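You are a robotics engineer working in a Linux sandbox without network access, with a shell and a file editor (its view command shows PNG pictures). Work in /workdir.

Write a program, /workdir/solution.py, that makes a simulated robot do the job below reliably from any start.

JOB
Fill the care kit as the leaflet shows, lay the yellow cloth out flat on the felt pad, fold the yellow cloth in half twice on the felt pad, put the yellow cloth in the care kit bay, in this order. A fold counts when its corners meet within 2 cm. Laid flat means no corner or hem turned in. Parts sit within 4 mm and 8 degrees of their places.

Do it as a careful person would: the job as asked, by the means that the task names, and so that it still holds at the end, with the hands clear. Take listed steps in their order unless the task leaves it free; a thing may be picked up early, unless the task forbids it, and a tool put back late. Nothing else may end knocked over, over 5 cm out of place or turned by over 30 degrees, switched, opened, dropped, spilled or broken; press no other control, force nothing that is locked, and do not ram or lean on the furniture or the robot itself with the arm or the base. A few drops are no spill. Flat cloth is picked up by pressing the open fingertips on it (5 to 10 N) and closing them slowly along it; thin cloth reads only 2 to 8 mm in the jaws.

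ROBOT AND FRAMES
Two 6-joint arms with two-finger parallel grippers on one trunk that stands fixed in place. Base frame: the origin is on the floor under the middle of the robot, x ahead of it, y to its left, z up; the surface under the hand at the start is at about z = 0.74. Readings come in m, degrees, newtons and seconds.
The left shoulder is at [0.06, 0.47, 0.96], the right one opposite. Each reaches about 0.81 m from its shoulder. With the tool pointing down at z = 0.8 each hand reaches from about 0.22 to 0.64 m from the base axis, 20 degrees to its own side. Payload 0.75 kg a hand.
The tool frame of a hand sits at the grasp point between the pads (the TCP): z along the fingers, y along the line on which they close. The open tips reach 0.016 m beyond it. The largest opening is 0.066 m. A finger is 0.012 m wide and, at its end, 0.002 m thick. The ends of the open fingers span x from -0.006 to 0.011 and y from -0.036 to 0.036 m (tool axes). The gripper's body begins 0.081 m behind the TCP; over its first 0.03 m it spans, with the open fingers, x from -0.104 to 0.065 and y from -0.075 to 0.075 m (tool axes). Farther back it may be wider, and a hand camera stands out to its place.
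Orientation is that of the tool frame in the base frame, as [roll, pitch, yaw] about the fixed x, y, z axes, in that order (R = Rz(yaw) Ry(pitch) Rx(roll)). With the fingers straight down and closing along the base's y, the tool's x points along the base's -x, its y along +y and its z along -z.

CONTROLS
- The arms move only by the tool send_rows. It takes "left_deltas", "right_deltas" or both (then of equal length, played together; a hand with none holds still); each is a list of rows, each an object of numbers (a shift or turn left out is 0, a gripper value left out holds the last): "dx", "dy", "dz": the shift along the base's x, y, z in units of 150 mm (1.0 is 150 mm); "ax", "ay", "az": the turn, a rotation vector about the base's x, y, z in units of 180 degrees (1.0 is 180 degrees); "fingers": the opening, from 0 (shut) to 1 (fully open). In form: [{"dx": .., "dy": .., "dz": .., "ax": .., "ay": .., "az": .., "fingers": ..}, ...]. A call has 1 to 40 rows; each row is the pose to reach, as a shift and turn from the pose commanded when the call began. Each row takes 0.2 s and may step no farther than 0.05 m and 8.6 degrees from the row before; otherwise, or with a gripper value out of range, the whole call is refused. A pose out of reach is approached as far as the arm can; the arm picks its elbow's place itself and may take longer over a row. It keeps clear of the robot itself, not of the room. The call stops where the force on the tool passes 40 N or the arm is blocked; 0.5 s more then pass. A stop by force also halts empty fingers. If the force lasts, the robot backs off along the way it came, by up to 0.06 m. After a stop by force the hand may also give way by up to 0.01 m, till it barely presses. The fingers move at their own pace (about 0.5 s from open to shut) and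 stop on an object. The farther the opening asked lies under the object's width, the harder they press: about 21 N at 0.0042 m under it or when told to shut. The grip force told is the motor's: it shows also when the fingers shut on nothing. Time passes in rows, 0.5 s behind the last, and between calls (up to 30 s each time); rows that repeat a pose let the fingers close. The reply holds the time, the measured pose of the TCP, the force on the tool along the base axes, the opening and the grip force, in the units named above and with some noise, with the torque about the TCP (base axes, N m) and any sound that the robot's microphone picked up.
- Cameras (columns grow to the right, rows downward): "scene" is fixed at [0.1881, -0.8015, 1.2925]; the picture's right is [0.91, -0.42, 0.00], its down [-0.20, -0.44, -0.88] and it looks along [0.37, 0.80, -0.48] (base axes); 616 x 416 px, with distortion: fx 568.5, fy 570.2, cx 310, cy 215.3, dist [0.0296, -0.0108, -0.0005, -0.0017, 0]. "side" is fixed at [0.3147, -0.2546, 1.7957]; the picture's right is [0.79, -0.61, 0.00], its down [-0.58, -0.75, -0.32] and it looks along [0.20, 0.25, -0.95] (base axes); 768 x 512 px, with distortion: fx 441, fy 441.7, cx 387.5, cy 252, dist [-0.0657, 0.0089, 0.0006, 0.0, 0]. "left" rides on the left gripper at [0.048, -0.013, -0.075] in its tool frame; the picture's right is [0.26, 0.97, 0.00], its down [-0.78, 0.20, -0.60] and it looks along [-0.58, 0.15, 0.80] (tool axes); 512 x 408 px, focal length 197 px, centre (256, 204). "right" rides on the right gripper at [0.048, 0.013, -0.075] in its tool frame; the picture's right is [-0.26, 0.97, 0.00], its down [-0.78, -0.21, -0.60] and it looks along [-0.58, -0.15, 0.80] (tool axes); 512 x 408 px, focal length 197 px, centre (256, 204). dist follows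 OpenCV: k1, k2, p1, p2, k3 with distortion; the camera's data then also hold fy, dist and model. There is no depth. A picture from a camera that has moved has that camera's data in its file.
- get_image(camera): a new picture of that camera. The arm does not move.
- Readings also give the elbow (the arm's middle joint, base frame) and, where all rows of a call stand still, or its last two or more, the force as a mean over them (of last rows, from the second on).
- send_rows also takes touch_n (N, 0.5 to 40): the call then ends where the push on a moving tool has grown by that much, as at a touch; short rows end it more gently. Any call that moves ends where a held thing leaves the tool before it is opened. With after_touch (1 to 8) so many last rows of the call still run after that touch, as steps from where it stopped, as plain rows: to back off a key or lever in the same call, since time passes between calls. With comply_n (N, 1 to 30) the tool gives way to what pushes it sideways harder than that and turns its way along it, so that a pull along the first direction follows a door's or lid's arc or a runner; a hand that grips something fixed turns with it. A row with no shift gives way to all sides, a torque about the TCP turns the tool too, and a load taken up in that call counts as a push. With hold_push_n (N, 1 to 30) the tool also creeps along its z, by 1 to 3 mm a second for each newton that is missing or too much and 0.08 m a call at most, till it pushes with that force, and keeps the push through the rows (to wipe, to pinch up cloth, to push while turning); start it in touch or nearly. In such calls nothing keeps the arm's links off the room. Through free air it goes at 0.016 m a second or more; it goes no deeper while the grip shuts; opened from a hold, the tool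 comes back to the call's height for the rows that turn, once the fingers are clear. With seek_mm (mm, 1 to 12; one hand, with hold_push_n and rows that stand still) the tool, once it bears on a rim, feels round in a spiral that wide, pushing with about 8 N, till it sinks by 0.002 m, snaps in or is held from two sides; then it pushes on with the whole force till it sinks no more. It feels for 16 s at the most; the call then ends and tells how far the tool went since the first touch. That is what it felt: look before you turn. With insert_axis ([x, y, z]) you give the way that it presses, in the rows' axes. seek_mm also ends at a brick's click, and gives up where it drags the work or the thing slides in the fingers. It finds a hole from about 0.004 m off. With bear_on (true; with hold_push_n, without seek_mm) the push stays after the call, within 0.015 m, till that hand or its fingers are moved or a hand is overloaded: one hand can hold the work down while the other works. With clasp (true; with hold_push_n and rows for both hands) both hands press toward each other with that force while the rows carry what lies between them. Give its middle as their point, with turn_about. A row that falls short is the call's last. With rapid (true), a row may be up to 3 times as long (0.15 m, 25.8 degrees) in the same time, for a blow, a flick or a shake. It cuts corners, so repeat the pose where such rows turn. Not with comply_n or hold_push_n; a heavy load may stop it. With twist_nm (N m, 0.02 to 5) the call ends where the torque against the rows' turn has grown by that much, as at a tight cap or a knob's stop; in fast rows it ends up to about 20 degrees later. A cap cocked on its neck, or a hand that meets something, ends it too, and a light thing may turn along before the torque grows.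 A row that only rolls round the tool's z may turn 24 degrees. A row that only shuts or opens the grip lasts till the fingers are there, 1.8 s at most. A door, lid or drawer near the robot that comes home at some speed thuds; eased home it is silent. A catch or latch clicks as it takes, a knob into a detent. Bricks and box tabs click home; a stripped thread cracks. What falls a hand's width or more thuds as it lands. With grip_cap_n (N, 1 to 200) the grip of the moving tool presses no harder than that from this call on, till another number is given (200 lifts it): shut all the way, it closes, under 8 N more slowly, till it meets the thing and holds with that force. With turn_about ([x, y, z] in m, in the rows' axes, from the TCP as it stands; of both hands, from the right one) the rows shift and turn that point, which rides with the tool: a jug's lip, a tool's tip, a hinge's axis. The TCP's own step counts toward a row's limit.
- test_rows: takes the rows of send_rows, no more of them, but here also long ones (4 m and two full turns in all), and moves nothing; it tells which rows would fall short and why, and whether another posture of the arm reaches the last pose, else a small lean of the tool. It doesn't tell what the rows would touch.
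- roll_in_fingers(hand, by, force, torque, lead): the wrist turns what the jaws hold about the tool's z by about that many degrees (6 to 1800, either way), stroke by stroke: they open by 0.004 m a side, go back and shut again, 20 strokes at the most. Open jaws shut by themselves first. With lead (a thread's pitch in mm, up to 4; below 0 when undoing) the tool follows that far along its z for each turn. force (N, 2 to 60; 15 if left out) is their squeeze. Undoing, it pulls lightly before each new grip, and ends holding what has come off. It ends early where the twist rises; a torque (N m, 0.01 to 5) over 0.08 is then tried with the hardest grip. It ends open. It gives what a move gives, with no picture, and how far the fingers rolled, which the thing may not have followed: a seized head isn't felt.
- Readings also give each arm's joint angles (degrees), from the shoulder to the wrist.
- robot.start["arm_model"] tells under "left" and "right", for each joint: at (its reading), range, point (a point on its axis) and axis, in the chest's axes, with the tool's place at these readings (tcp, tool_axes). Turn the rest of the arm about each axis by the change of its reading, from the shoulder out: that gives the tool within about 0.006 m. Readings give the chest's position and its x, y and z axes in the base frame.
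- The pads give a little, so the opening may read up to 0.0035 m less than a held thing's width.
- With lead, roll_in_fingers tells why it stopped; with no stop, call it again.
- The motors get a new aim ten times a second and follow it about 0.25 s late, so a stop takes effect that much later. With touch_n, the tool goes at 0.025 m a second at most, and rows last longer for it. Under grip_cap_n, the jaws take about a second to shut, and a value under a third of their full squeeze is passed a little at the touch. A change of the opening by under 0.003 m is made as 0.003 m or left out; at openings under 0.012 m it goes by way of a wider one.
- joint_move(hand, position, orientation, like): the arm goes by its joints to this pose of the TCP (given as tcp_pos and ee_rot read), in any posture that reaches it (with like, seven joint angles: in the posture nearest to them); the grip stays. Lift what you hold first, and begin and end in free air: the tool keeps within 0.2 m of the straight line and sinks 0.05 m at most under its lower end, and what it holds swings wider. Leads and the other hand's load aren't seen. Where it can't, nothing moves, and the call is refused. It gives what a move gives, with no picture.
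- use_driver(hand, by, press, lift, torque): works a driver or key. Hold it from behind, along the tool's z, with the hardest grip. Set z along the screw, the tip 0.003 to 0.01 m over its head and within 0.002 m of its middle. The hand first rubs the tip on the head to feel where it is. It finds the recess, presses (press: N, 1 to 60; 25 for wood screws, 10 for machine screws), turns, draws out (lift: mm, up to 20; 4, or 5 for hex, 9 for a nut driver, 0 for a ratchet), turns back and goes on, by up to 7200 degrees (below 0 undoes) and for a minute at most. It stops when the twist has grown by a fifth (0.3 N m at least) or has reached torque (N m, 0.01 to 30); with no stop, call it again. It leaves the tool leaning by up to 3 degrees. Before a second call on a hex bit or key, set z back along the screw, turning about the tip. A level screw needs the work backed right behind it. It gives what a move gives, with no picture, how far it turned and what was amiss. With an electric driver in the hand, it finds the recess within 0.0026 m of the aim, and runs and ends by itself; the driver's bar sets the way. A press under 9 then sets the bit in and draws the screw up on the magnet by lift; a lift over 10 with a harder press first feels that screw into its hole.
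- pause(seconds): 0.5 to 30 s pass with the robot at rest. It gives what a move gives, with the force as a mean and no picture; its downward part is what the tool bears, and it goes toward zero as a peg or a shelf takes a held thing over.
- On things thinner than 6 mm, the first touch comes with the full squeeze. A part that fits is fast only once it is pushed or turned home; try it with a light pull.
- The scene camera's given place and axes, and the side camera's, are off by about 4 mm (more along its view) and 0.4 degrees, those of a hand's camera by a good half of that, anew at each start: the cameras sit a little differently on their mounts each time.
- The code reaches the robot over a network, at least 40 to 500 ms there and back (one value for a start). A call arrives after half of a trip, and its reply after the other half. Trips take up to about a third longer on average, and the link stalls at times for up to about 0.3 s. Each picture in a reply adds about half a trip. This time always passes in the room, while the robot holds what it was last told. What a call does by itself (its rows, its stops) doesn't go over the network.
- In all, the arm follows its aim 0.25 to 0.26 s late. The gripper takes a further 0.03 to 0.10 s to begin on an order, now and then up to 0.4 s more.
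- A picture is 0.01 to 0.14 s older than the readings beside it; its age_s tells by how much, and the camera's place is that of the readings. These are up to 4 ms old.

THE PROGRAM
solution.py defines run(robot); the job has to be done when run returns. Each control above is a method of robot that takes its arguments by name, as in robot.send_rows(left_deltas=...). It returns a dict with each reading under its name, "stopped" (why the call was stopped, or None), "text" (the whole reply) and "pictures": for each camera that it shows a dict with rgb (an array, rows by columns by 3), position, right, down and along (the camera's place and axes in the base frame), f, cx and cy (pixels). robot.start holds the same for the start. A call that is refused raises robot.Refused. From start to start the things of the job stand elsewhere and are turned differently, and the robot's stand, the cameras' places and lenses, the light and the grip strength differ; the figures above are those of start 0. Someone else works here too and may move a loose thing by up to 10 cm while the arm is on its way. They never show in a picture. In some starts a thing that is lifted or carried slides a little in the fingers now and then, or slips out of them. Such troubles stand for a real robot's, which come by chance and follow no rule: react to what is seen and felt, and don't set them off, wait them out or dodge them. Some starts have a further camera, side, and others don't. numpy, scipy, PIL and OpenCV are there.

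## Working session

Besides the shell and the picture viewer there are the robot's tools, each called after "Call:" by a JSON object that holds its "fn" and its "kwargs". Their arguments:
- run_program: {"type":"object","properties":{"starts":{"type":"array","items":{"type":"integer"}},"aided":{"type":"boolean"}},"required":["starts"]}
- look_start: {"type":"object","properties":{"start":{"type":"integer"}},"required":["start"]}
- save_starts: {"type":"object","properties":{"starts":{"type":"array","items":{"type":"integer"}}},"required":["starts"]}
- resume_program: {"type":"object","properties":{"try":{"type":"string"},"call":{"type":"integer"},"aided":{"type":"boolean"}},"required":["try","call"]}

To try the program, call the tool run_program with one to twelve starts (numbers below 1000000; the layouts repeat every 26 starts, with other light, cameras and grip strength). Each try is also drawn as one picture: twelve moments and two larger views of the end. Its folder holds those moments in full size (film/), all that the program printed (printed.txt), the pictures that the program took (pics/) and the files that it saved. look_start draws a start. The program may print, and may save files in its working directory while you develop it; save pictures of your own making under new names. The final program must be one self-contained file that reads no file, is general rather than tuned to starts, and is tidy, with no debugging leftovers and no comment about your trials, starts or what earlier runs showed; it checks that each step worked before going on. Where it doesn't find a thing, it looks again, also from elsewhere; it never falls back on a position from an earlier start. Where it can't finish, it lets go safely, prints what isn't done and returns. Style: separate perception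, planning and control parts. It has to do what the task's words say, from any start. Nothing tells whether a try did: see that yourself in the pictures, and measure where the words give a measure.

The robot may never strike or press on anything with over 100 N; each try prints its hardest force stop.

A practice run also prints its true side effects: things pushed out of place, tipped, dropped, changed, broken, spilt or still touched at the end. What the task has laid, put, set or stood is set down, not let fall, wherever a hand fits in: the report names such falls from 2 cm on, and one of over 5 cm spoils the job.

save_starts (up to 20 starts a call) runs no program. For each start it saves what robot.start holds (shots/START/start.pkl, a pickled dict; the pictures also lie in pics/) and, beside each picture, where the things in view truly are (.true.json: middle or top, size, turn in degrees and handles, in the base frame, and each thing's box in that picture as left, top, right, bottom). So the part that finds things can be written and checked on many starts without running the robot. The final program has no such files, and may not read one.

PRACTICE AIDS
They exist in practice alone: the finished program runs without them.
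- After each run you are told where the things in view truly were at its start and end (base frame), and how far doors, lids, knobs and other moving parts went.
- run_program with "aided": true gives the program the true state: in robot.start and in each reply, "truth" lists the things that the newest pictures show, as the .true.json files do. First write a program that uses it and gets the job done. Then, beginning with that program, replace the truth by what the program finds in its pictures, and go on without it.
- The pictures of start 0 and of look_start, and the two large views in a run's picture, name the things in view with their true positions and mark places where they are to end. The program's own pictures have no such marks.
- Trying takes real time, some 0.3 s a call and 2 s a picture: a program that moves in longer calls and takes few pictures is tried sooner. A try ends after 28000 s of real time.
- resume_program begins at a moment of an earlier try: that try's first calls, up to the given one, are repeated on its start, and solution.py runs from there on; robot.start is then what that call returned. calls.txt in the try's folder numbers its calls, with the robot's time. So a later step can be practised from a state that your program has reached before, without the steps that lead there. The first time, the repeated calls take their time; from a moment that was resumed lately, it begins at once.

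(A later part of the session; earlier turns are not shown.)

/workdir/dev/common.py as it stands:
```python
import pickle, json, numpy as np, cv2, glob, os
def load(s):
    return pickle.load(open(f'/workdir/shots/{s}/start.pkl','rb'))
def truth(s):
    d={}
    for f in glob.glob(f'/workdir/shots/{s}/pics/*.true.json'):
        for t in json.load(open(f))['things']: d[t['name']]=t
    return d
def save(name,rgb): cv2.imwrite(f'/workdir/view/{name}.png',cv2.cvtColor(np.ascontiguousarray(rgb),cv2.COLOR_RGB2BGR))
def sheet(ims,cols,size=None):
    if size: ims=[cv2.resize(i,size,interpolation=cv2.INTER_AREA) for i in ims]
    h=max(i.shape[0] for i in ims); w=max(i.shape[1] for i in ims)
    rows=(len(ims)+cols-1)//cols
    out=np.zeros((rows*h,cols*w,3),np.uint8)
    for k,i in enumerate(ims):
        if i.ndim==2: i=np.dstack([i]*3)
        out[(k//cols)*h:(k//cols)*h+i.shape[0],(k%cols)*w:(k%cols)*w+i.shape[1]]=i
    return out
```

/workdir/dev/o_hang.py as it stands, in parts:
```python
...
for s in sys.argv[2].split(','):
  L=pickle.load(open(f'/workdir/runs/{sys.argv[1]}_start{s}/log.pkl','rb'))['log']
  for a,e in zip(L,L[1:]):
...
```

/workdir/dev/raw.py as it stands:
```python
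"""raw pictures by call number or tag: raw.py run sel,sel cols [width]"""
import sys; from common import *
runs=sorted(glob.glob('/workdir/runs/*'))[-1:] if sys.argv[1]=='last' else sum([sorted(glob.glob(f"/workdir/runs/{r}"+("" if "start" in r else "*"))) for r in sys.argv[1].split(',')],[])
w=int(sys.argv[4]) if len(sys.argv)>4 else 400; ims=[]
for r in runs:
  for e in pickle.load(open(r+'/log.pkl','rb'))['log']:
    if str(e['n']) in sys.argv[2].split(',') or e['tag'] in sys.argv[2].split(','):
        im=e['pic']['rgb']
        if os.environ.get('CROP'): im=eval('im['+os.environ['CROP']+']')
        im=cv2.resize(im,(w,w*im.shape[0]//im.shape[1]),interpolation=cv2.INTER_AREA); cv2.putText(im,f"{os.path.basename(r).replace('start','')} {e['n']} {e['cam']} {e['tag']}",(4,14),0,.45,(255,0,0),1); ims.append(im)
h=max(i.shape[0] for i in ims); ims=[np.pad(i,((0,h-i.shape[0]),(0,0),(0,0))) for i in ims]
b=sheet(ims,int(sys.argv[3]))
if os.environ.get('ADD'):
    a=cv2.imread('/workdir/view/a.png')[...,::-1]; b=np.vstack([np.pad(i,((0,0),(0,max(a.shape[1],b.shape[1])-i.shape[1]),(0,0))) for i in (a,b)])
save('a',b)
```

Call:
{"fn": "resume_program", "kwargs": {"try": "113_start65", "call": 170, "aided": true}}

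```text
start 65: the program ran to its end; ended at 400 s after 40 calls; force stops 0; side effects: none; picture: runs/132_start65/film.png
truly, at the start (base frame, m): care kit tray middle [0.561, -0.123, 0.753], turned -91.0 degrees; small oil bottle middle [0.792, -0.271, 0.783], turned -71.0 degrees; beeswax tin middle [0.707, -0.3, 0.752], turned -73.0 degrees; round wax dauber middle [0.603, -0.283, 0.776], turned -112.0 degrees; cork rubbing block middle [0.562, -0.363, 0.756], turned -119.0 degrees; cream filler stick middle [0.415, -0.337, 0.774], turned -74.0 degrees; orange filler stick middle [0.441, -0.277, 0.774], turned -74.0 degrees; red filler stick middle [0.455, -0.325, 0.774], turned -74.0 degrees; black filler stick middle [0.401, -0.289, 0.774], turned -74.0 degrees; yellow cloth middle [0.59, 0.24, 0.763], its own corners [[0.555, 0.229, 0.744], [0.61, 0.159, 0.744], [0.53, 0.21, 0.769], [0.662, 0.332, 0.748]], 20% lying open; felt pad top [0.605, 0.215, 0.743], turned -90.0 degrees; care kit bay top [0.507, -0.122, 0.746], turned -91.0 degrees; orange pocket tape middle [0.298, -1.11, 0.753], turned -90.0 degrees
truly, at the end (base frame, m): care kit tray middle [0.561, -0.123, 0.753], turned -91.0 degrees; small oil bottle middle [0.792, -0.271, 0.783], turned -71.0 degrees; beeswax tin middle [0.707, -0.3, 0.752], turned -73.0 degrees; round wax dauber middle [0.603, -0.283, 0.776], turned -112.0 degrees; cork rubbing block middle [0.562, -0.363, 0.756], turned -119.0 degrees; cream filler stick middle [0.415, -0.337, 0.774], turned -74.0 degrees; orange filler stick middle [0.441, -0.277, 0.774], turned -74.0 degrees; red filler stick middle [0.455, -0.325, 0.774], turned -74.0 degrees; black filler stick middle [0.401, -0.289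, 0.774], turned -74.0 degrees; yellow cloth middle [0.538, 0.098, 0.748], its own corners [[0.475, 0.038, 0.744], [0.484, 0.027, 0.762], [0.479, 0.02, 0.747], [0.474, 0.036, 0.745]], 27% lying open; felt pad top [0.605, 0.215, 0.743], turned -90.0 degrees; care kit bay top [0.507, -0.122, 0.746], turned -91.0 degrees; wax stick block middle [0.428, -0.307, 0.749], turned -74.0 degrees; leaflet middle [0.911, 0.087, 0.873], turned -88.0 degrees
real 104 sim 400.1 calls 210 pics 11
```

```bash
cd /workdir; R=$(ls runs | tail -1); cat runs/$R/log.txt | cut -c1-250; cd dev; CROP=0:240,90:420 python raw.py last x,snap 4 400
```

```text
shape 0.513 [146. 293.] [141, 296, 136, 280] 0.94 [0.6, 0.6, 0.9, 1.2] [[1, -6], [134, -11], [140, 17], [6, -1]] (0.51, [[0, 0, 0], [-11, 275, 0], [-18, 260, 6], [8, 7, 17]], [18, 20, 255, 261, 269, 275])
[176] t=343 fold_again
  choose 0.0 [[22.0, 40.0, 89.0, 5.0, 49.0, 21.0]]
  felt 1.7 2.0
  scoop left [0.7 6.5] [2.8 2.1 1.6] gap 0.0027
  lifted 0.0027 [0, 0, 0, 0, 0, 0, 0, 0, 0, 0, 0, 0]
  snap [[496.0, 235.0, 785.0], [380.0, -472.0, 982.0]] [[476, 39, 744], [472, 244, 784], [469, 232, 809], [484, 46, 761]] 0.0027 0.0143
  choose 1.9 [[55.0, 65.0, 43.0, -29.0, 58.0, 69.0]]
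  pic [503.0, 7.0, 803.0] [[475, 38, 744], [481, 34, 770], [474, 28, 755], [474, 37, 745]] 0.0398
  choose 0.5 [[48.0, 63.0, 45.0, -14.0, 63.0, 56.0]]
   reg left tray r0 sup 0.76 n 189 chi 6.8
  pic [502.0, 68.0, 750.0] [[475, 38, 744], [482, 30, 760], [476, 24, 752], [474, 36, 746]] 0.0621
  pic [505.0, 63.0, 797.0] [[475, 38, 744], [484, 27, 762], [479, 20, 747], [474, 36, 745]] 0.0619
   reg left tray r0 sup 0.77 n 98 chi 1.1
shape 0.267 [151. 148.] [135, 144, 151, 147] 0.94 [1.2, 0.7, 0.8, 0.5] [[9, -5], [139, -1], [145, 132], [-6, 122]] (0.27, [[0, 0, 0], [9, -11, 18], [4, -18, 3], [-1, -2, 1]], [2, 17, 17, 19, 22, 23])
ck 210
```

View /workdir/view/a.png

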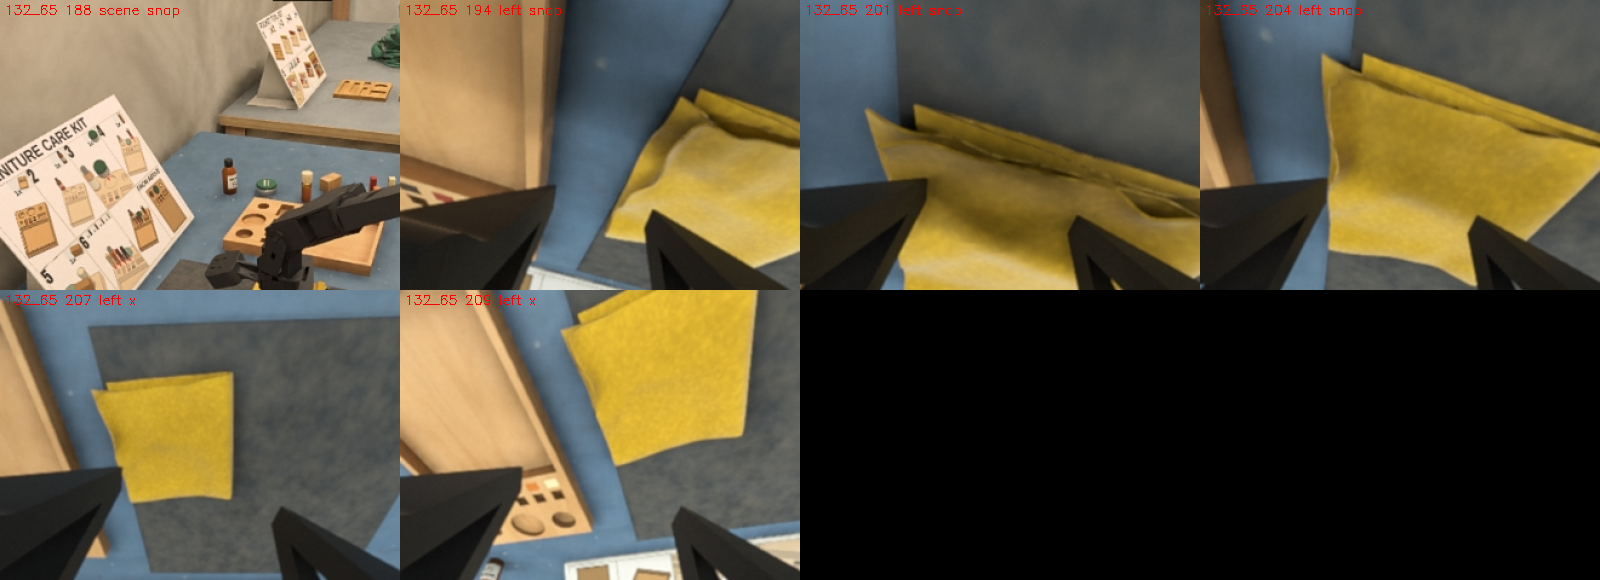

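```bash
cd /workdir/dev; cat shows.py; cat sum.sh; for r in ../runs/113_*; do echo "== $r"; grep -E "^\[|MISHAP|spread|TIME" $r/log.txt | awk '{printf "%s ", $0}' | sed 's/\[\([0-9]*\)\] t=[0-9]* /\1:/g; s/take_//g; s/  */ /g' | cut -c1-900; echo; done
```

```text
"""shows.py run_start[:from-to],... cols [size]"""
import glob,cv2,sys
from common import save,sheet
ims=[]; size=int(sys.argv[3]) if len(sys.argv)>3 else 200
for a in sys.argv[1].split(','):
    run,_,rng=a.partition(':'); lo,hi=map(int,rng.split('-')) if rng else (0,9999)
    for f in sorted(glob.glob(f"/workdir/runs/{run.replace('_','_start')}/show_*.png")):
        if lo<=int(f[-8:-4])<=hi:
            im=cv2.resize(cv2.imread(f)[...,::-1].copy(),(size,size),interpolation=cv2.INTER_AREA); cv2.putText(im,run,(2,size-4),0,.45,(255,255,255),1); ims.append(im)
print(len(ims)); save('a',sheet(ims,int(sys.argv[2])))
#!/bin/bash
cd /workdir; date +%T; for d in runs/$1*; do echo "== ${d##*_}" $(grep -E "^shape|^\[|MISHAP|DONE|TIME|below|  span|STOPPED.*force|by rows" $d/log.txt | sed -E 's/^shape ([0-9.]+) \[([0-9. ]*)\] .* \(([0-9.]+), \[\[.*\]\], \[([0-9]+), ([0-9]+), ([0-9]+), ([0-9]+), ([0-9]+), ([0-9]+)\]\)/<\3 \4,\5,\9>/; s/^\[([0-9]+)\] t=[0-9]+ (catch|take_|lay_)?/\1:/; s/lowest/lo/; s/neighbour/nb/; s/  span 0//; s/\[\[0, 0, 0\].*\]\], //; s/STOPPED stopped in row [0-9]+ //; s/; the comman.*//; s/\.0([],])/\1/g; s/, /,/g' | cut -c1-${2:-110}); done
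== ../runs/113_start52
27:small oil bottle 41:small oil bottle 52:small oil bottle 66:beeswax tin 77:beeswax tin MISHAP the beeswax tin doesn't go into its pocket 156:beeswax tin 170:beeswax tin 211:round wax dauber 223:round wax dauber 235:cork rubbing block 247:cork rubbing block 272:cream filler stick 284:cream filler stick 319:orange filler stick 332:orange filler stick 345:red filler stick 357:red filler stick 377:black filler stick 387:black filler stick 399:inspect 418:lowest 431:apex 453:neighbour spread 0.65 True 473:lay_flat 488:slide 513:lay_flat 529:slide 555:lay_flat 571:slide 598:lay_flat TIME (0.82, [[0, 0, 0], [-27, 259, -9], [-240, 264, 28], [-244, 33, 26]], [216, 231, 248, 261, 315, 358]) 

== ../runs/113_start53
36:lowest 50:apex 71:neighbour spread 0.37 True 91:lay_flat 107:slide 131:lay_flat 147:slide 158:fold_once 174:lower_hem 180:lower_hem MISHAP the lower corners don't lie open 185:put_down 203:lowest 216:apex 236:neighbour spread 0.7 True 255:lay_flat 271:slide 282:slide 292:slide 302:fold_once 318:lower_hem 337:fold_again MISHAP the edge of the cloth can't be taken up 362:put_down 368:fold_again MISHAP the edge of the cloth can't be taken up 393:put_down 399:fold_again MISHAP the edge of the cloth can't be taken up 425:put_down 431:fold_again MISHAP the edge of the cloth can't be taken up 457:put_down 463:fold_again MISHAP the edge of the cloth can't be taken up 487:put_down 493:fold_again 518:lowest TIME (0.34, [[0, 0, 0], [87, 148, 1], [56, 139, 8], [94, 158, -3]], [13, 33, 44, 150, 172, 184]) 

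== ../runs/113_start54
27:small oil bottle 41:small oil bottle 53:small oil bottle 68:beeswax tin MISHAP stopped in row 6 (right hand): the held thing left the tool; the commanded pose is now the measured one 80:beeswax tin 95:beeswax tin 107:beeswax tin 122:round wax dauber 134:round wax dauber 146:cork rubbing block 157:cork rubbing block 206:cream filler stick 217:cream filler stick 233:orange filler stick 243:orange filler stick 255:red filler stick 267:red filler stick 289:black filler stick 300:black filler stick 315:inspect 333:lowest 346:apex 367:neighbour spread 0.64 True 386:lay_flat 401:slide 418:lowest 434:apex 452:neighbour spread 0.35 False 472:apex 491:neighbour TIME (0.73, [[0, 0, 0], [-235, 44, -8], [-251, -192, 40], [2, -180, -5]], [180, 239, 241, 257, 319, 326]) 

== ../runs/113_start56
36:lowest 49:apex 71:neighbour spread 0.62 False 91:neighbour spread 0.46 True 118:lay_flat 141:lowest 155:apex 174:neighbour spread 0.54 True 195:lay_flat 211:slide 237:lay_flat 253:slide 271:lowest 286:apex 308:neighbour spread 0.6 True 328:lay_flat 344:slide 367:lay_flat TIME (0.93, [[0, 0, 0], [-274, 9, 0], [-258, 281, 0], [-7, 205, 4]], [205, 262, 272, 274, 331, 381]) 

== ../runs/113_start57
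36:lowest 50:apex 73:neighbour spread 0.66 False 92:neighbour spread 0.5 True 111:lay_flat 134:lowest 148:apex 168:neighbour spread 0.51 True 187:lay_flat 202:slide 226:lay_flat 242:slide 265:lay_flat 281:slide 292:slide 302:slide 314:fold_once 331:lower_hem 337:lower_hem 356:fold_again 372:stow MISHAP the cloth can't be carried there 380:put_down 386:stow MISHAP the edge of the cloth can't be taken up 412:put_down 416:stow MISHAP the cloth can't be carried there 424:put_down 430:stow MISHAP the cloth can't be carried there 454:put_down 460:stow MISHAP the edge of the cloth can't be taken up 486:put_down TIME (0.24, [[0, 0, 0], [14, 34, 6], [17, 34, -5], [32, 37, -1]], [11, 16, 20, 37, 38, 49]) 

== ../runs/113_start58
36:lowest 49:apex 72:neighbour spread 0.74 False 90:neighbour spread 0.65 True 108:lay_flat 131:lowest 145:apex 164:neighbour spread 0.56 True 184:lay_flat 200:slide 210:fold_once 235:lower_hem 254:fold_again 278:lowest 293:apex 315:neighbour spread 0.67 True 333:lay_flat 349:slide 374:lay_flat 391:slide 401:slide TIME (0.98, [[0, 0, 0], [-272, 10, -1], [-266, 279, 0], [4, 248, 0]], [248, 269, 272, 272, 364, 385]) 

== ../runs/113_start60
27:small oil bottle 41:small oil bottle 52:small oil bottle 67:beeswax tin MISHAP stopped (right hand): the force on the tool passed its limit at 40 N (the readings are from after the stop); the commanded pose is now the measured one 69:beeswax tin 83:beeswax tin 94:beeswax tin 107:round wax dauber 118:round wax dauber 132:cork rubbing block 142:cork rubbing block 157:cream filler stick 167:cream filler stick 183:orange filler stick 193:orange filler stick 211:red filler stick 221:red filler stick 236:black filler stick 246:black filler stick 260:inspect 278:lowest 291:apex 315:neighbour spread 0.6 False 336:neighbour spread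 0.62 True 355:lay_flat 378:lowest 393:apex 418:neighbour spread 0.68 True 436:lay_flat 452:slide 463:slide 475:slide 485:fold_once MISHAP the cloth is no longer where it was 488:put_down 494:fold_once MISHAP the cloth is no longer where it was 497:put_down 505:fold_o

== ../runs/113_start62
37:lowest 50:apex 73:neighbour spread 0.66 False 93:neighbour spread 0.72 True 114:lay_flat 138:lowest 153:apex 175:neighbour spread 0.68 False 195:neighbour spread 0.6 True 214:lay_flat 237:lowest 250:apex 274:neighbour spread 0.63 True 293:lay_flat 309:slide 333:lay_flat TIME (0.75, [[0, 0, 0], [233, -15, -42], [213, -284, -37], [21, -216, -33]], [204, 220, 237, 270, 292, 357]) 

== ../runs/113_start65
38:lowest 51:apex 72:neighbour spread 0.54 True 93:lay_flat 109:slide 120:slide 131:slide 141:fold_once 157:lower_hem 176:fold_again MISHAP the edge of the cloth can't be taken up 203:put_down 209:fold_again 235:lowest 249:apex 271:neighbour spread 0.58 True 291:lay_flat 307:slide 319:slide 330:slide 341:slide 352:fold_once MISHAP the cloth is no longer where it was 355:put_down 361:fold_once MISHAP the cloth is no longer where it was 364:put_down 370:fold_once MISHAP the cloth is no longer where it was 373:put_down 379:fold_once MISHAP the cloth is no longer where it was 382:put_down 403:lay_flat 419:slide 432:slide 442:slide 452:slide 477:lay_flat TIME (0.97, [[0, 0, 0], [22, 266, 7], [-241, 298, 1], [-261, 29, -4]], [263, 265, 267, 270, 369, 383]) 

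== ../runs/113_start68
38:lowest 51:apex 73:neighbour spread 0.73 True 94:lay_flat 110:slide 123:fold_once MISHAP the cloth is no longer where it was 126:put_down 134:fold_once MISHAP the cloth is no longer where it was 137:put_down 145:fold_once MISHAP the cloth is no longer where it was 148:put_down 156:fold_once MISHAP the cloth is no longer where it was 159:put_down 167:fold_once MISHAP the cloth is no longer where it was 170:put_down 178:fold_once MISHAP the cloth is no longer where it was 181:put_down 189:fold_once MISHAP the cloth is no longer where it was 192:put_down 200:fold_once MISHAP the cloth is no longer where it was 203:put_down 211:fold_once MISHAP the cloth is no longer where it was 214:put_down 222:fold_once MISHAP the cloth is no longer where it was 225:put_down 233:fold_once MISHAP the cloth is no longer where it was 236:put_down 244:fold_once MISHAP the cloth is no longer where it was 247

== ../runs/113_start70
27:small oil bottle 41:small oil bottle 53:small oil bottle 65:beeswax tin 75:beeswax tin MISHAP the beeswax tin doesn't go into its pocket 158:beeswax tin 172:beeswax tin 184:round wax dauber MISHAP the round wax dauber is no longer where it was 187:round wax dauber 202:round wax dauber 214:round wax dauber 226:cork rubbing block 238:cork rubbing block 253:cream filler stick 263:cream filler stick 276:orange filler stick 289:orange filler stick 304:red filler stick 316:red filler stick 330:black filler stick 340:black filler stick 355:inspect 373:lowest 388:apex 409:neighbour spread 0.67 True 428:lay_flat 444:slide 469:lay_flat 485:slide 509:lay_flat 525:slide 548:lay_flat TIME (0.9, [[0, 0, 0], [5, 242, -7], [-226, 295, -8], [-253, 22, -6]], [237, 242, 254, 274, 339, 372]) 

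== ../runs/113_start73
27:small oil bottle 41:small oil bottle MISHAP the tray is not in the fingers 49:small oil bottle 69:small oil bottle 80:small oil bottle 95:beeswax tin MISHAP stopped (right hand): the force on the tool passed its limit at 40 N (the readings are from after the stop); the commanded pose is now the measured one 97:beeswax tin 111:beeswax tin 123:beeswax tin MISHAP the beeswax tin doesn't go into its pocket 205:beeswax tin 219:beeswax tin 237:round wax dauber 249:round wax dauber 262:cork rubbing block 272:cork rubbing block 287:cream filler stick 298:cream filler stick 306:cream filler stick 319:cream filler stick 334:orange filler stick 345:orange filler stick 362:red filler stick 372:red filler stick 385:black filler stick 397:black filler stick 409:inspect 428:lowest 441:apex 464:neighbour spread 0.64 True 485:lay_flat 501:slide 514:slide 524:slide 534:fold_once 558:lower_hem 576:fold_
```

```bash
cd /workdir/dev; cat > flats.py <<'EOF'
"""flats.py RUN starts cols size: the last look after each lay_flat / slide / fold"""
import glob,cv2,sys,re,os
from common import save,sheet
ims=[]; size=int(sys.argv[4]); tags=sys.argv[5].split(',') if len(sys.argv)>5 else ('lay_flat','slide')
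for s in sys.argv[2].split(','):
    d=f"/workdir/runs/{sys.argv[1]}_start{s}"
    ev=[(int(a),b) for a,b in re.findall(r'^\[(\d+)\] t=\d+ (\w+)',open(d+'/log.txt').read(),re.M)]+[(9999,'')]
    S=sorted(glob.glob(d+'/show_*.png'))
    for (n,t),(m,_) in zip(ev,ev[1:]):
        f=[f for f in S if n<int(f[-8:-4])<=m]
        if t in tags and f:
            im=cv2.resize(cv2.imread(f[0])[...,::-1].copy(),(size,size),interpolation=cv2.INTER_AREA); cv2.putText(im,s,(2,size-4),0,.5,(255,255,255),1); ims.append(im)
print(len(ims)); save('a',sheet(ims,int(sys.argv[3])))
EOF
python flats.py 113 52,53,54,56,57,58 9 200
```

```text
39
```

View /workdir/view/a.png

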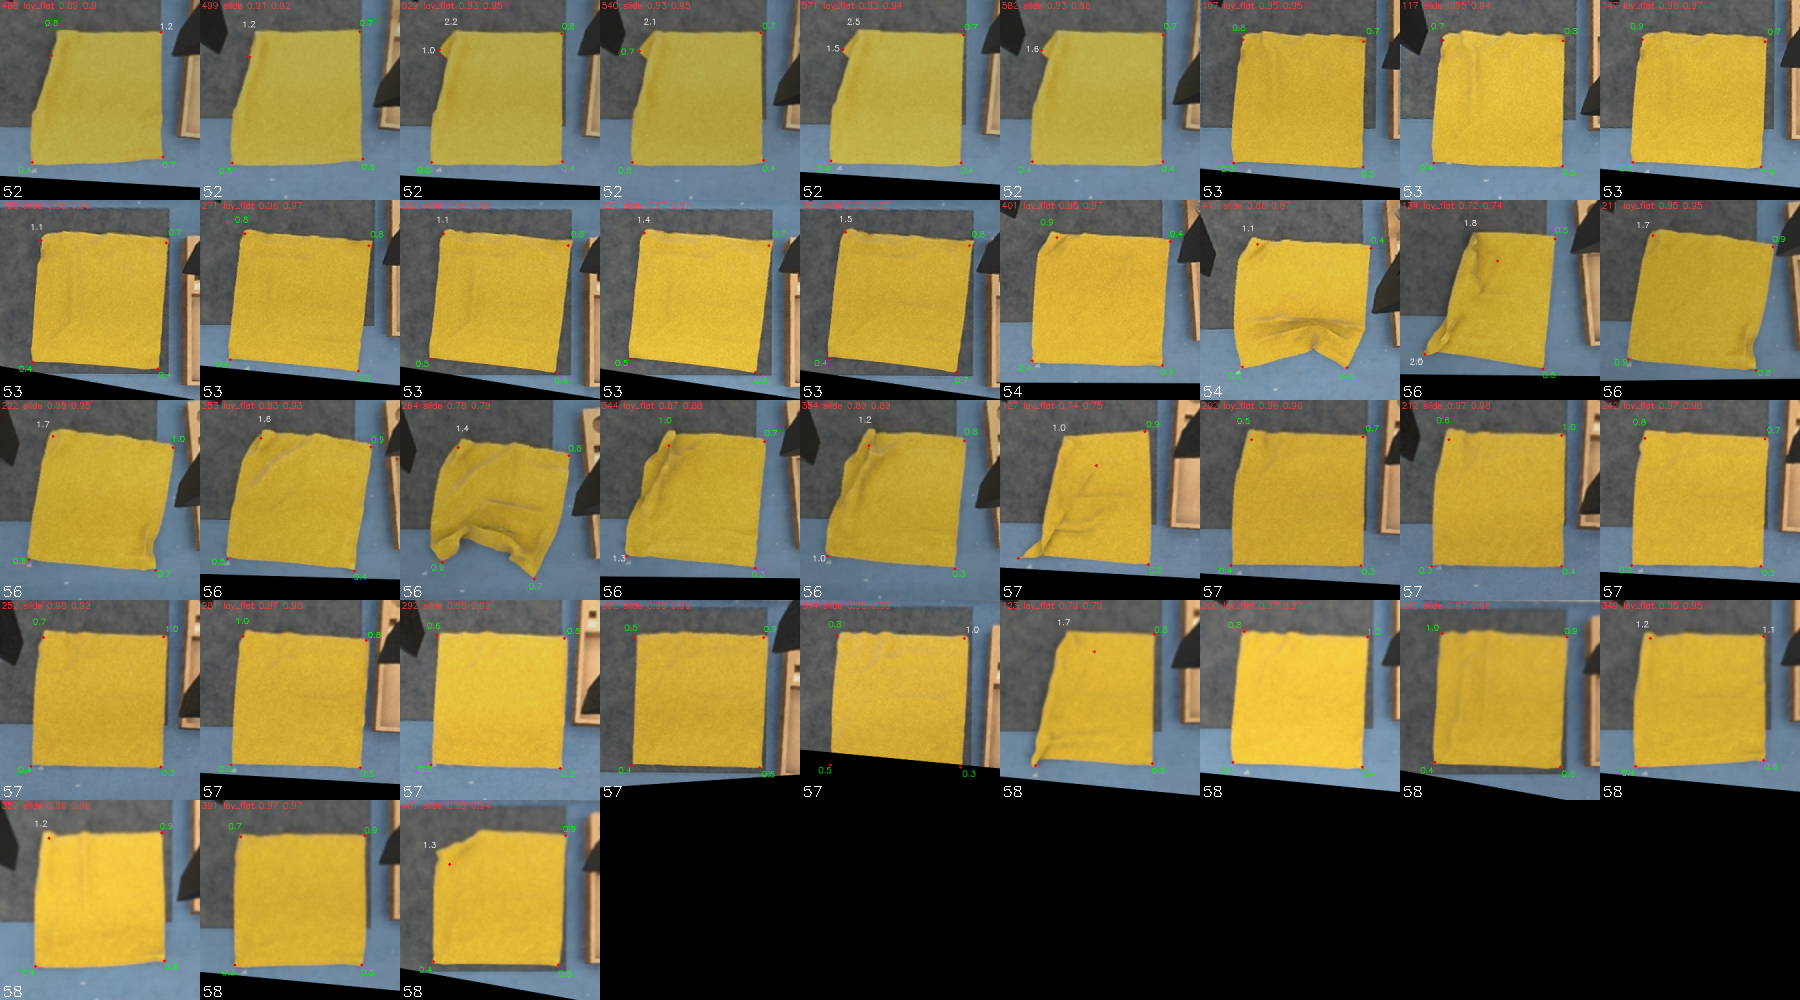

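```bash
cd /workdir/dev; python flats.py 113 60,62,65,68,70,73 9 200; ls ../runs/113_start57/ | grep ck; ls ../runs/113_start56/ | grep ck; ls ../runs/113_start53/ | grep ck; cat ck.py; grep -l side ../runs/113_start5[3678]/pics/*side* 2>/dev/null | head -5
```

```text
35
ck_123.pkl
ck_198.pkl
ck_210.pkl
ck_238.pkl
ck_25.pkl
ck_250.pkl
ck_277.pkl
ck_290.pkl
ck_300.pkl
ck_310.pkl
ck_350.pkl
ck_369.pkl
ck_383.pkl
ck_413.pkl
ck_427.pkl
ck_457.pkl
ck_487.pkl
ck_489.pkl
ck_130.pkl
ck_207.pkl
ck_220.pkl
ck_249.pkl
ck_25.pkl
ck_262.pkl
ck_340.pkl
ck_352.pkl
ck_379.pkl
ck_381.pkl
ck_103.pkl
ck_115.pkl
ck_143.pkl
ck_156.pkl
ck_190.pkl
ck_25.pkl
ck_267.pkl
ck_280.pkl
ck_290.pkl
ck_300.pkl
ck_331.pkl
ck_363.pkl
ck_394.pkl
ck_426.pkl
ck_458.pkl
ck_488.pkl
ck_508.pkl
ck_520.pkl
"""checkpoints of a Job for resume_program (development only)"""
import pickle,glob,lib
def _ids():
    d={'shape:'+n:s for n,s in lib.SHAPES.items()}; d.update({'part:'+p.name:p for p in lib.PARTS}); return d
def save(job,rec,tag='',quiet=True):
    back={id(v):k for k,v in _ids().items()}; back[id(rec)]='robot'
    rec.pause(seconds=0.5)
    class P(pickle.Pickler):
        def persistent_id(s,o): return back.get(id(o))
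    keep=job.link.readings; job.link.readings=None
    P(open(f'ck_{rec.n}.pkl','wb')).dump((job,rec.n,rec.truth)); job.link.readings=keep
    lib.LOG('ck',rec.n)
def load(rec,run,n):
    ids=_ids(); ids['robot']=rec
    class U(pickle.Unpickler):
        def persistent_load(s,k): return ids[k]
    job,rec.n,truth=U(open(f'/workdir/runs/{run}/ck_{n}.pkl','rb')).load(); rec.truth=truth|rec.truth
    job.link.readings=rec.start
    if not hasattr(job.link,'aims'): job.link.aims={}
    if hasattr(job,'W'): job.W.__dict__.setdefault('stowed',False)
    return job
def find(start,cands):
    def t(run,n): return float([l for l in open(f'/workdir/runs/{run}/calls.txt') if l.split()[0]==str(n)][0].split()[1])
    return min(cands,key=lambda c:abs(t(*c)-start['clock']))
```

View /workdir/view/a.png

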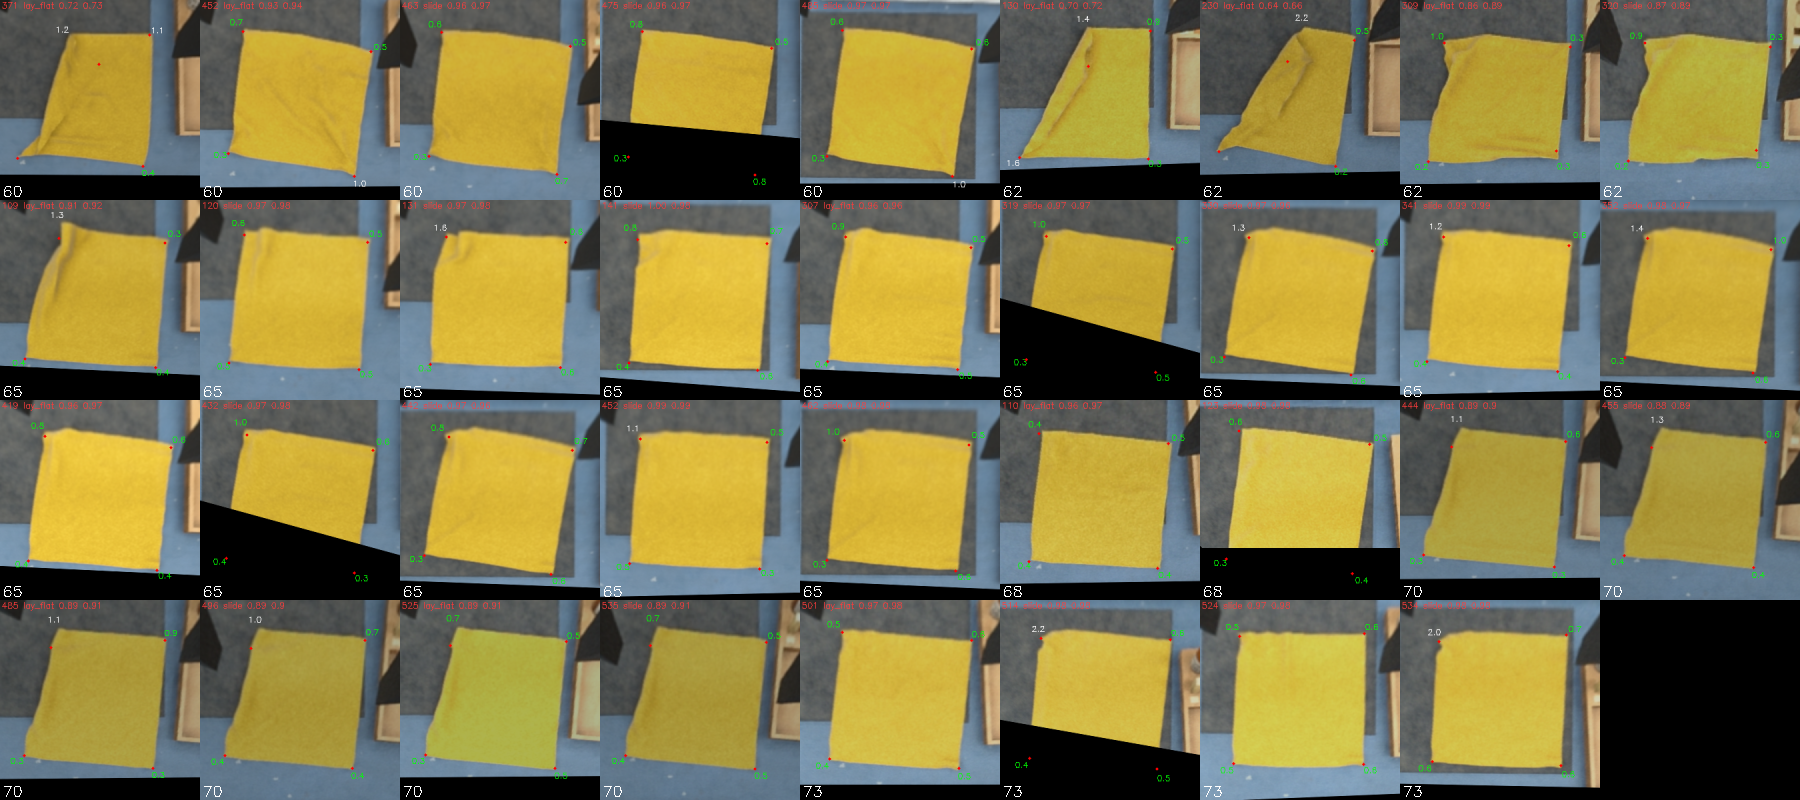

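```bash
cd /workdir; python - <<'EOF'
import glob,re,ast
for d in sorted(glob.glob('runs/113_*')):
    tag=None
    for l in open(d+'/log.txt'):
        m=re.match(r'\[(\d+)\] t=(\d+) (\w+)',l)
        if m: tag=m.groups(); first=True
        if l.startswith('shape') and tag and tag[2] in('lay_flat','slide') and first:
            first=False
            m=re.match(r'shape ([\d.]+) \[.*?\] (\[.*?\]) [\d.]+ (\[.*?\]) (\[\[.*?\]\]) \(([\d.]+), (\[\[.*\]\]), (\[.*\])\)',l)
            if m and float(m[1])>.84: print(d[-2:],tag[0],tag[1],tag[2][:5],m[1],m[2],m[3],ast.literal_eval(m[4])[2],m[5],[k[2] for k in ast.literal_eval(m[6])],ast.literal_eval(m[7])[:4])
EOF
```

```text
52 473 740 lay_f 0.89 [265, 214, 286, 275] [0.7, 1.2, 0.8, 0.4] [53, -14] 0.9 [0, -9, -9, -12] [229, 236, 262, 276]
52 488 781 slide 0.906 [275, 220, 283, 272] [0.6, 0.7, 1.2, 0.5] [52, -13] 0.92 [0, -10, -9, -13] [227, 238, 268, 275]
52 513 825 lay_f 0.931 [274, 224, 284, 274] [0.4, 0.8, 2.2, 0.5] [40, -32] 0.95 [0, -5, -10, -12] [238, 259, 270, 275]
52 529 863 slide 0.932 [275, 228, 283, 273] [0.4, 0.7, 2.1, 0.6] [42, -30] 0.95 [0, -4, -10, -12] [236, 258, 268, 276]
52 555 909 lay_f 0.931 [276, 223, 284, 273] [0.4, 0.7, 2.5, 0.4] [40, -33] 0.94 [0, -9, -9, -11] [235, 256, 269, 274]
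52 571 950 slide 0.932 [274, 231, 275, 272] [0.4, 0.7, inf, 0.4] [34, -26] 0.96 [0, -10, -10, -12] [236, 257, 267, 275]
53 91 157 lay_f 0.949 [273, 255, 268, 271] [0.5, 0.7, 0.8, 0.3] [9, -5] 0.95 [0, -9, -14, -16] [255, 261, 264, 272]
53 107 188 slide 0.951 [271, 253, 270, 272] [0.5, 0.8, 0.7, 0.4] [13, -2] 0.94 [0, -9, -14, -16] [253, 260, 264, 271]
53 131 228 lay_f 0.961 [272, 260, 270, 271] [0.4, 0.7, 0.9, 0.5] [13, -3] 0.97 [0, -9, -14, -12] [259, 260, 264, 270]
53 147 261 slide 0.96 [275, 262, 270, 267] [0.4, 0.7, 1.1, 0.4] [13, -6] 0.96 [0, -9, -11, -8] [258, 263, 264, 266]
53 255 468 lay_f 0.963 [276, 264, 276, 272] [0.5, 0.8, 0.8, 0.4] [11, -3] 0.97 [0, -13, -13, -20] [264, 266, 268, 271]
53 271 501 slide 0.961 [280, 262, 274, 268] [0.6, 0.8, 1.1, 0.5] [10, -6] 0.96 [0, -13, -8, -15] [264, 265, 265, 269]
53 282 517 slide 0.968 [283, 264, 274, 270] [0.5, 0.7, 1.4, 0.5] [9, -7] 0.97 [0, -14, -8, -15] [265, 266, 267, 269]
53 292 530 slide 0.971 [280, 260, 274, 273] [0.7, 0.8, 1.5, 0.4] [8, -6] 0.97 [0, -14, -8, -15] [263, 268, 268, 269]
54 386 728 lay_f 0.955 [264, 249, 279, 271] [0.9, 0.4, 0.9, 0.4] [13, 12] 0.97 [0, -9, -7, -11] [239, 262, 265, 273]
54 401 770 slide 0.86 [262, 249, 277, 220] [0.5, 0.4, 1.1, 0.2] [15, 11] 0.87 [0, -9, -9, -12] [221, 239, 256, 261]
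56 195 385 lay_f 0.946 [261, 258, 267, 271] [0.8, 0.9, 1.7, 0.9] [8, 6] 0.95 [0, 3, 0, 12] [254, 262, 266, 269]
56 211 419 slide 0.948 [261, 258, 266, 272] [0.7, 1.0, 1.7, 0.9] [9, 6] 0.95 [0, 3, 0, 12] [254, 262, 266, 269]
56 237 462 lay_f 0.928 [264, 222, 282, 272] [0.4, 0.9, 1.6, 0.5] [20, -12] 0.93 [0, 10, 0, 10] [233, 265, 265, 268]
56 328 644 lay_f 0.874 [269, 203, 274, 268] [0.3, 0.7, 1.0, 1.3] [34, 1] 0.88 [0, 0, 0, 3] [201, 249, 268, 270]
56 344 678 slide 0.887 [271, 203, 275, 268] [0.3, 0.8, 1.2, 1.0] [35, 0] 0.89 [0, 0, 0, 3] [201, 249, 270, 270]
57 187 365 lay_f 0.962 [274, 246, 287, 273] [0.3, 0.7, 0.5, 0.4] [22, 5] 0.96 [0, -3, -3, 1] [234, 269, 272, 273]
57 202 396 slide 0.968 [276, 241, 288, 273] [0.4, 1.0, 0.6, 0.3] [24, 1] 0.98 [0, -3, -3, 0] [238, 270, 274, 275]
57 226 434 lay_f 0.97 [272, 258, 283, 272] [0.3, 0.7, 0.8, 0.2] [18, -2] 0.98 [0, -1, -3, 0] [254, 269, 269, 273]
57 242 468 slide 0.977 [274, 254, 283, 273] [0.3, 1.0, 0.7, 0.4] [17, -4] 0.99 [0, -2, -3, 0] [253, 271, 274, 274]
57 265 507 lay_f 0.965 [266, 256, 282, 271] [0.3, 0.8, 1.0, 0.3] [13, -8] 0.98 [0, 0, 0, 3] [260, 268, 272, 272]
57 281 540 slide 0.975 [275, 267, 274, 271] [0.3, 0.8, 0.6, 0.3] [5, -6] 0.99 [0, 0, 0, 3] [268, 273, 273, 273]
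57 292 556 slide 0.979 [278, 267, 272, 273] [0.5, 0.9, 0.5, 0.4] [6, -7] 0.99 [0, 0, 0, 0] [269, 270, 272, 274]
57 302 572 slide 0.983 [273, 265, 278, 276] [0.3, 1.0, 0.8, 0.5] [7, -8] 0.99 [0, 0, 0, 0] [268, 271, 273, 274]
58 184 368 lay_f 0.974 [272, 264, 277, 272] [0.4, 1.0, 0.8, 0.4] [0, 5] 0.97 [0, 2, -3, 0] [260, 272, 273, 276]
58 200 402 slide 0.967 [274, 262, 273, 269] [0.6, 0.9, 1.0, 0.4] [-1, 4] 0.96 [0, 6, 0, 0] [263, 263, 272, 274]
58 333 657 lay_f 0.946 [261, 245, 283, 274] [0.6, 1.1, 1.2, 0.4] [11, 8] 0.95 [0, 1, -3, 0] [239, 262, 270, 272]
58 349 691 slide 0.958 [268, 242, 283, 273] [0.6, 0.9, 1.2, 0.4] [13, 7] 0.96 [0, 1, -3, 0] [238, 269, 271, 271]
58 374 735 lay_f 0.969 [270, 260, 279, 267] [0.5, 0.9, 0.7, 0.3] [6, -1] 0.97 [0, -1, 1, 0] [261, 267, 270, 273]
58 391 772 slide 0.948 [276, 266, 237, 266] [0.8, 0.9, 1.3, 0.4] [28, 24] 0.94 [0, 1, 4, 10] [209, 252, 262, 273]
60 436 715 lay_f 0.927 [262, 277, 257, 270] [1.0, 0.5, 0.7, 0.3] [3, 0] 0.94 [0, -3, -3, 7] [259, 264, 270, 272]
60 452 753 slide 0.956 [268, 275, 258, 271] [0.7, 0.5, 0.6, 0.3] [2, -2] 0.97 [0, -3, -3, 7] [262, 271, 273, 273]
60 463 769 slide 0.958 [269, 278, 259, 268] [0.8, 0.5, 0.8, 0.3] [0, -3] 0.97 [0, 1, -3, 8] [265, 269, 270, 275]
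60 475 784 slide 0.971 [275, 279, 265, 272] [1.0, 0.6, 0.6, 0.3] [3, -4] 0.97 [0, 1, 0, 11] [267, 268, 272, 275]
62 293 633 lay_f 0.863 [244, 263, 252, 271] [0.3, 0.3, 1.0, 0.2] [2, -1] 0.89 [0, 2, 12, -1] [221, 252, 265, 272]
62 309 669 slide 0.869 [244, 264, 253, 270] [0.3, 0.3, 0.9, 0.2] [4, 0] 0.89 [0, 1, 11, -2] [220, 251, 265, 271]
65 93 180 lay_f 0.912 [266, 222, 292, 275] [0.4, 0.3, 1.3, 0.4] [32, -8] 0.92 [0, -4, -5, -9] [223, 263, 264, 276]
65 109 215 slide 0.971 [270, 261, 274, 273] [0.5, 0.5, 0.6, 0.5] [9, -1] 0.98 [0, -1, -4, -9] [259, 268, 271, 274]
65 120 235 slide 0.971 [270, 258, 268, 272] [0.6, 0.6, 1.6, 0.3] [3, 0] 0.98 [0, -6, -8, -13] [251, 265, 270, 274]
65 131 253 slide 0.996 [279, 278, 268, 274] [0.6, 0.7, 0.8, 0.4] [11, -1] 0.98 [0, -4, -5, -10] [261, 268, 272, 273]
65 291 567 lay_f 0.959 [261, 267, 267, 275] [0.5, 0.5, 0.9, 0.4] [8, 0] 0.96 [0, 7, 0, -1] [260, 265, 265, 275]
65 307 604 slide 0.967 [264, 274, 266, 274] [0.5, 0.5, 1.0, 0.3] [8, 1] 0.97 [0, 5, -3, -5] [261, 264, 267, 273]
65 319 624 slide 0.973 [269, 271, 258, 274] [0.6, 0.8, 1.3, 0.3] [8, 5] 0.96 [0, -2, 3, -1] [256, 262, 265, 270]
65 330 644 slide 0.988 [272, 274, 265, 276] [0.4, 0.6, 1.2, 0.4] [7, 3] 0.99 [0, 4, -5, -7] [265, 266, 267, 276]
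65 341 662 slide 0.981 [267, 270, 259, 277] [0.6, 1.0, 1.4, 0.3] [8, 4] 0.97 [0, -1, 4, 0] [256, 261, 263, 272]
65 403 763 lay_f 0.962 [262, 269, 267, 274] [0.4, 0.6, 0.8, 0.4] [7, 0] 0.97 [0, 7, 0, 1] [261, 265, 267, 273]
65 419 798 slide 0.971 [264, 274, 268, 272] [0.3, 0.6, 1.0, 0.4] [9, 0] 0.98 [0, 4, -3, -3] [262, 265, 268, 272]
65 432 818 slide 0.973 [271, 272, 258, 275] [0.6, 0.7, 0.8, 0.3] [8, 6] 0.96 [0, -3, 1, 0] [255, 263, 265, 269]
65 442 836 slide 0.988 [271, 273, 267, 274] [0.3, 0.5, 1.1, 0.5] [8, 0] 0.99 [0, 4, -5, -4] [264, 266, 267, 274]
65 452 854 slide 0.985 [273, 275, 258, 277] [0.6, 0.5, 1.0, 0.3] [7, 6] 0.98 [0, -4, 1, -1] [256, 263, 266, 272]
68 94 161 lay_f 0.959 [264, 274, 272, 269] [0.4, 0.5, 0.4, 0.4] [5, -7] 0.97 [0, -1, -3, -2] [264, 271, 271, 273]
68 110 195 slide 0.983 [275, 277, 272, 272] [0.4, 0.5, 0.6, 0.3] [4, -8] 0.98 [0, -6, -6, -4] [268, 270, 274, 276]
70 428 740 lay_f 0.885 [269, 223, 279, 273] [0.3, 0.6, 1.1, 0.3] [41, -21] 0.9 [0, -8, -9, -11] [235, 240, 265, 277]
70 444 783 slide 0.881 [270, 221, 279, 270] [0.4, 0.6, 1.3, 0.4] [41, -21] 0.89 [0, -8, -9, -11] [235, 240, 265, 274]
70 469 828 lay_f 0.891 [272, 222, 277, 270] [0.3, 0.9, 1.1, 0.3] [40, -17] 0.91 [0, -7, -8, -7] [235, 242, 271, 272]
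70 485 871 slide 0.888 [275, 223, 278, 268] [0.4, 0.7, 1.0, 0.4] [42, -19] 0.9 [0, -7, -8, -7] [234, 242, 270, 271]
70 509 915 lay_f 0.893 [270, 231, 279, 273] [0.5, 0.5, 0.7, 0.3] [39, -16] 0.91 [0, -6, -7, -6] [237, 244, 268, 274]
70 525 957 slide 0.894 [271, 231, 279, 272] [0.5, 0.5, 0.7, 0.4] [40, -16] 0.91 [0, -6, -7, -6] [237, 244, 268, 274]
73 485 794 lay_f 0.969 [272, 275, 273, 271] [0.5, 0.6, 0.5, 0.4] [4, 2] 0.98 [0, 11, 3, 1] [268, 272, 273, 273]
73 501 837 slide 0.977 [278, 265, 263, 272] [0.5, 0.6, 2.2, 0.4] [6, -10] 0.98 [0, -3, -2, -1] [254, 269, 272, 274]
73 514 857 slide 0.974 [274, 265, 275, 272] [0.6, 0.6, 0.5, 0.5] [6, 0] 0.98 [0, 11, 3, 1] [262, 270, 274, 275]
73 524 873 slide 0.981 [279, 266, 262, 274] [0.6, 0.7, 2.0, 0.6] [6, -7] 0.98 [0, -3, -2, -1] [253, 269, 271, 275]
```

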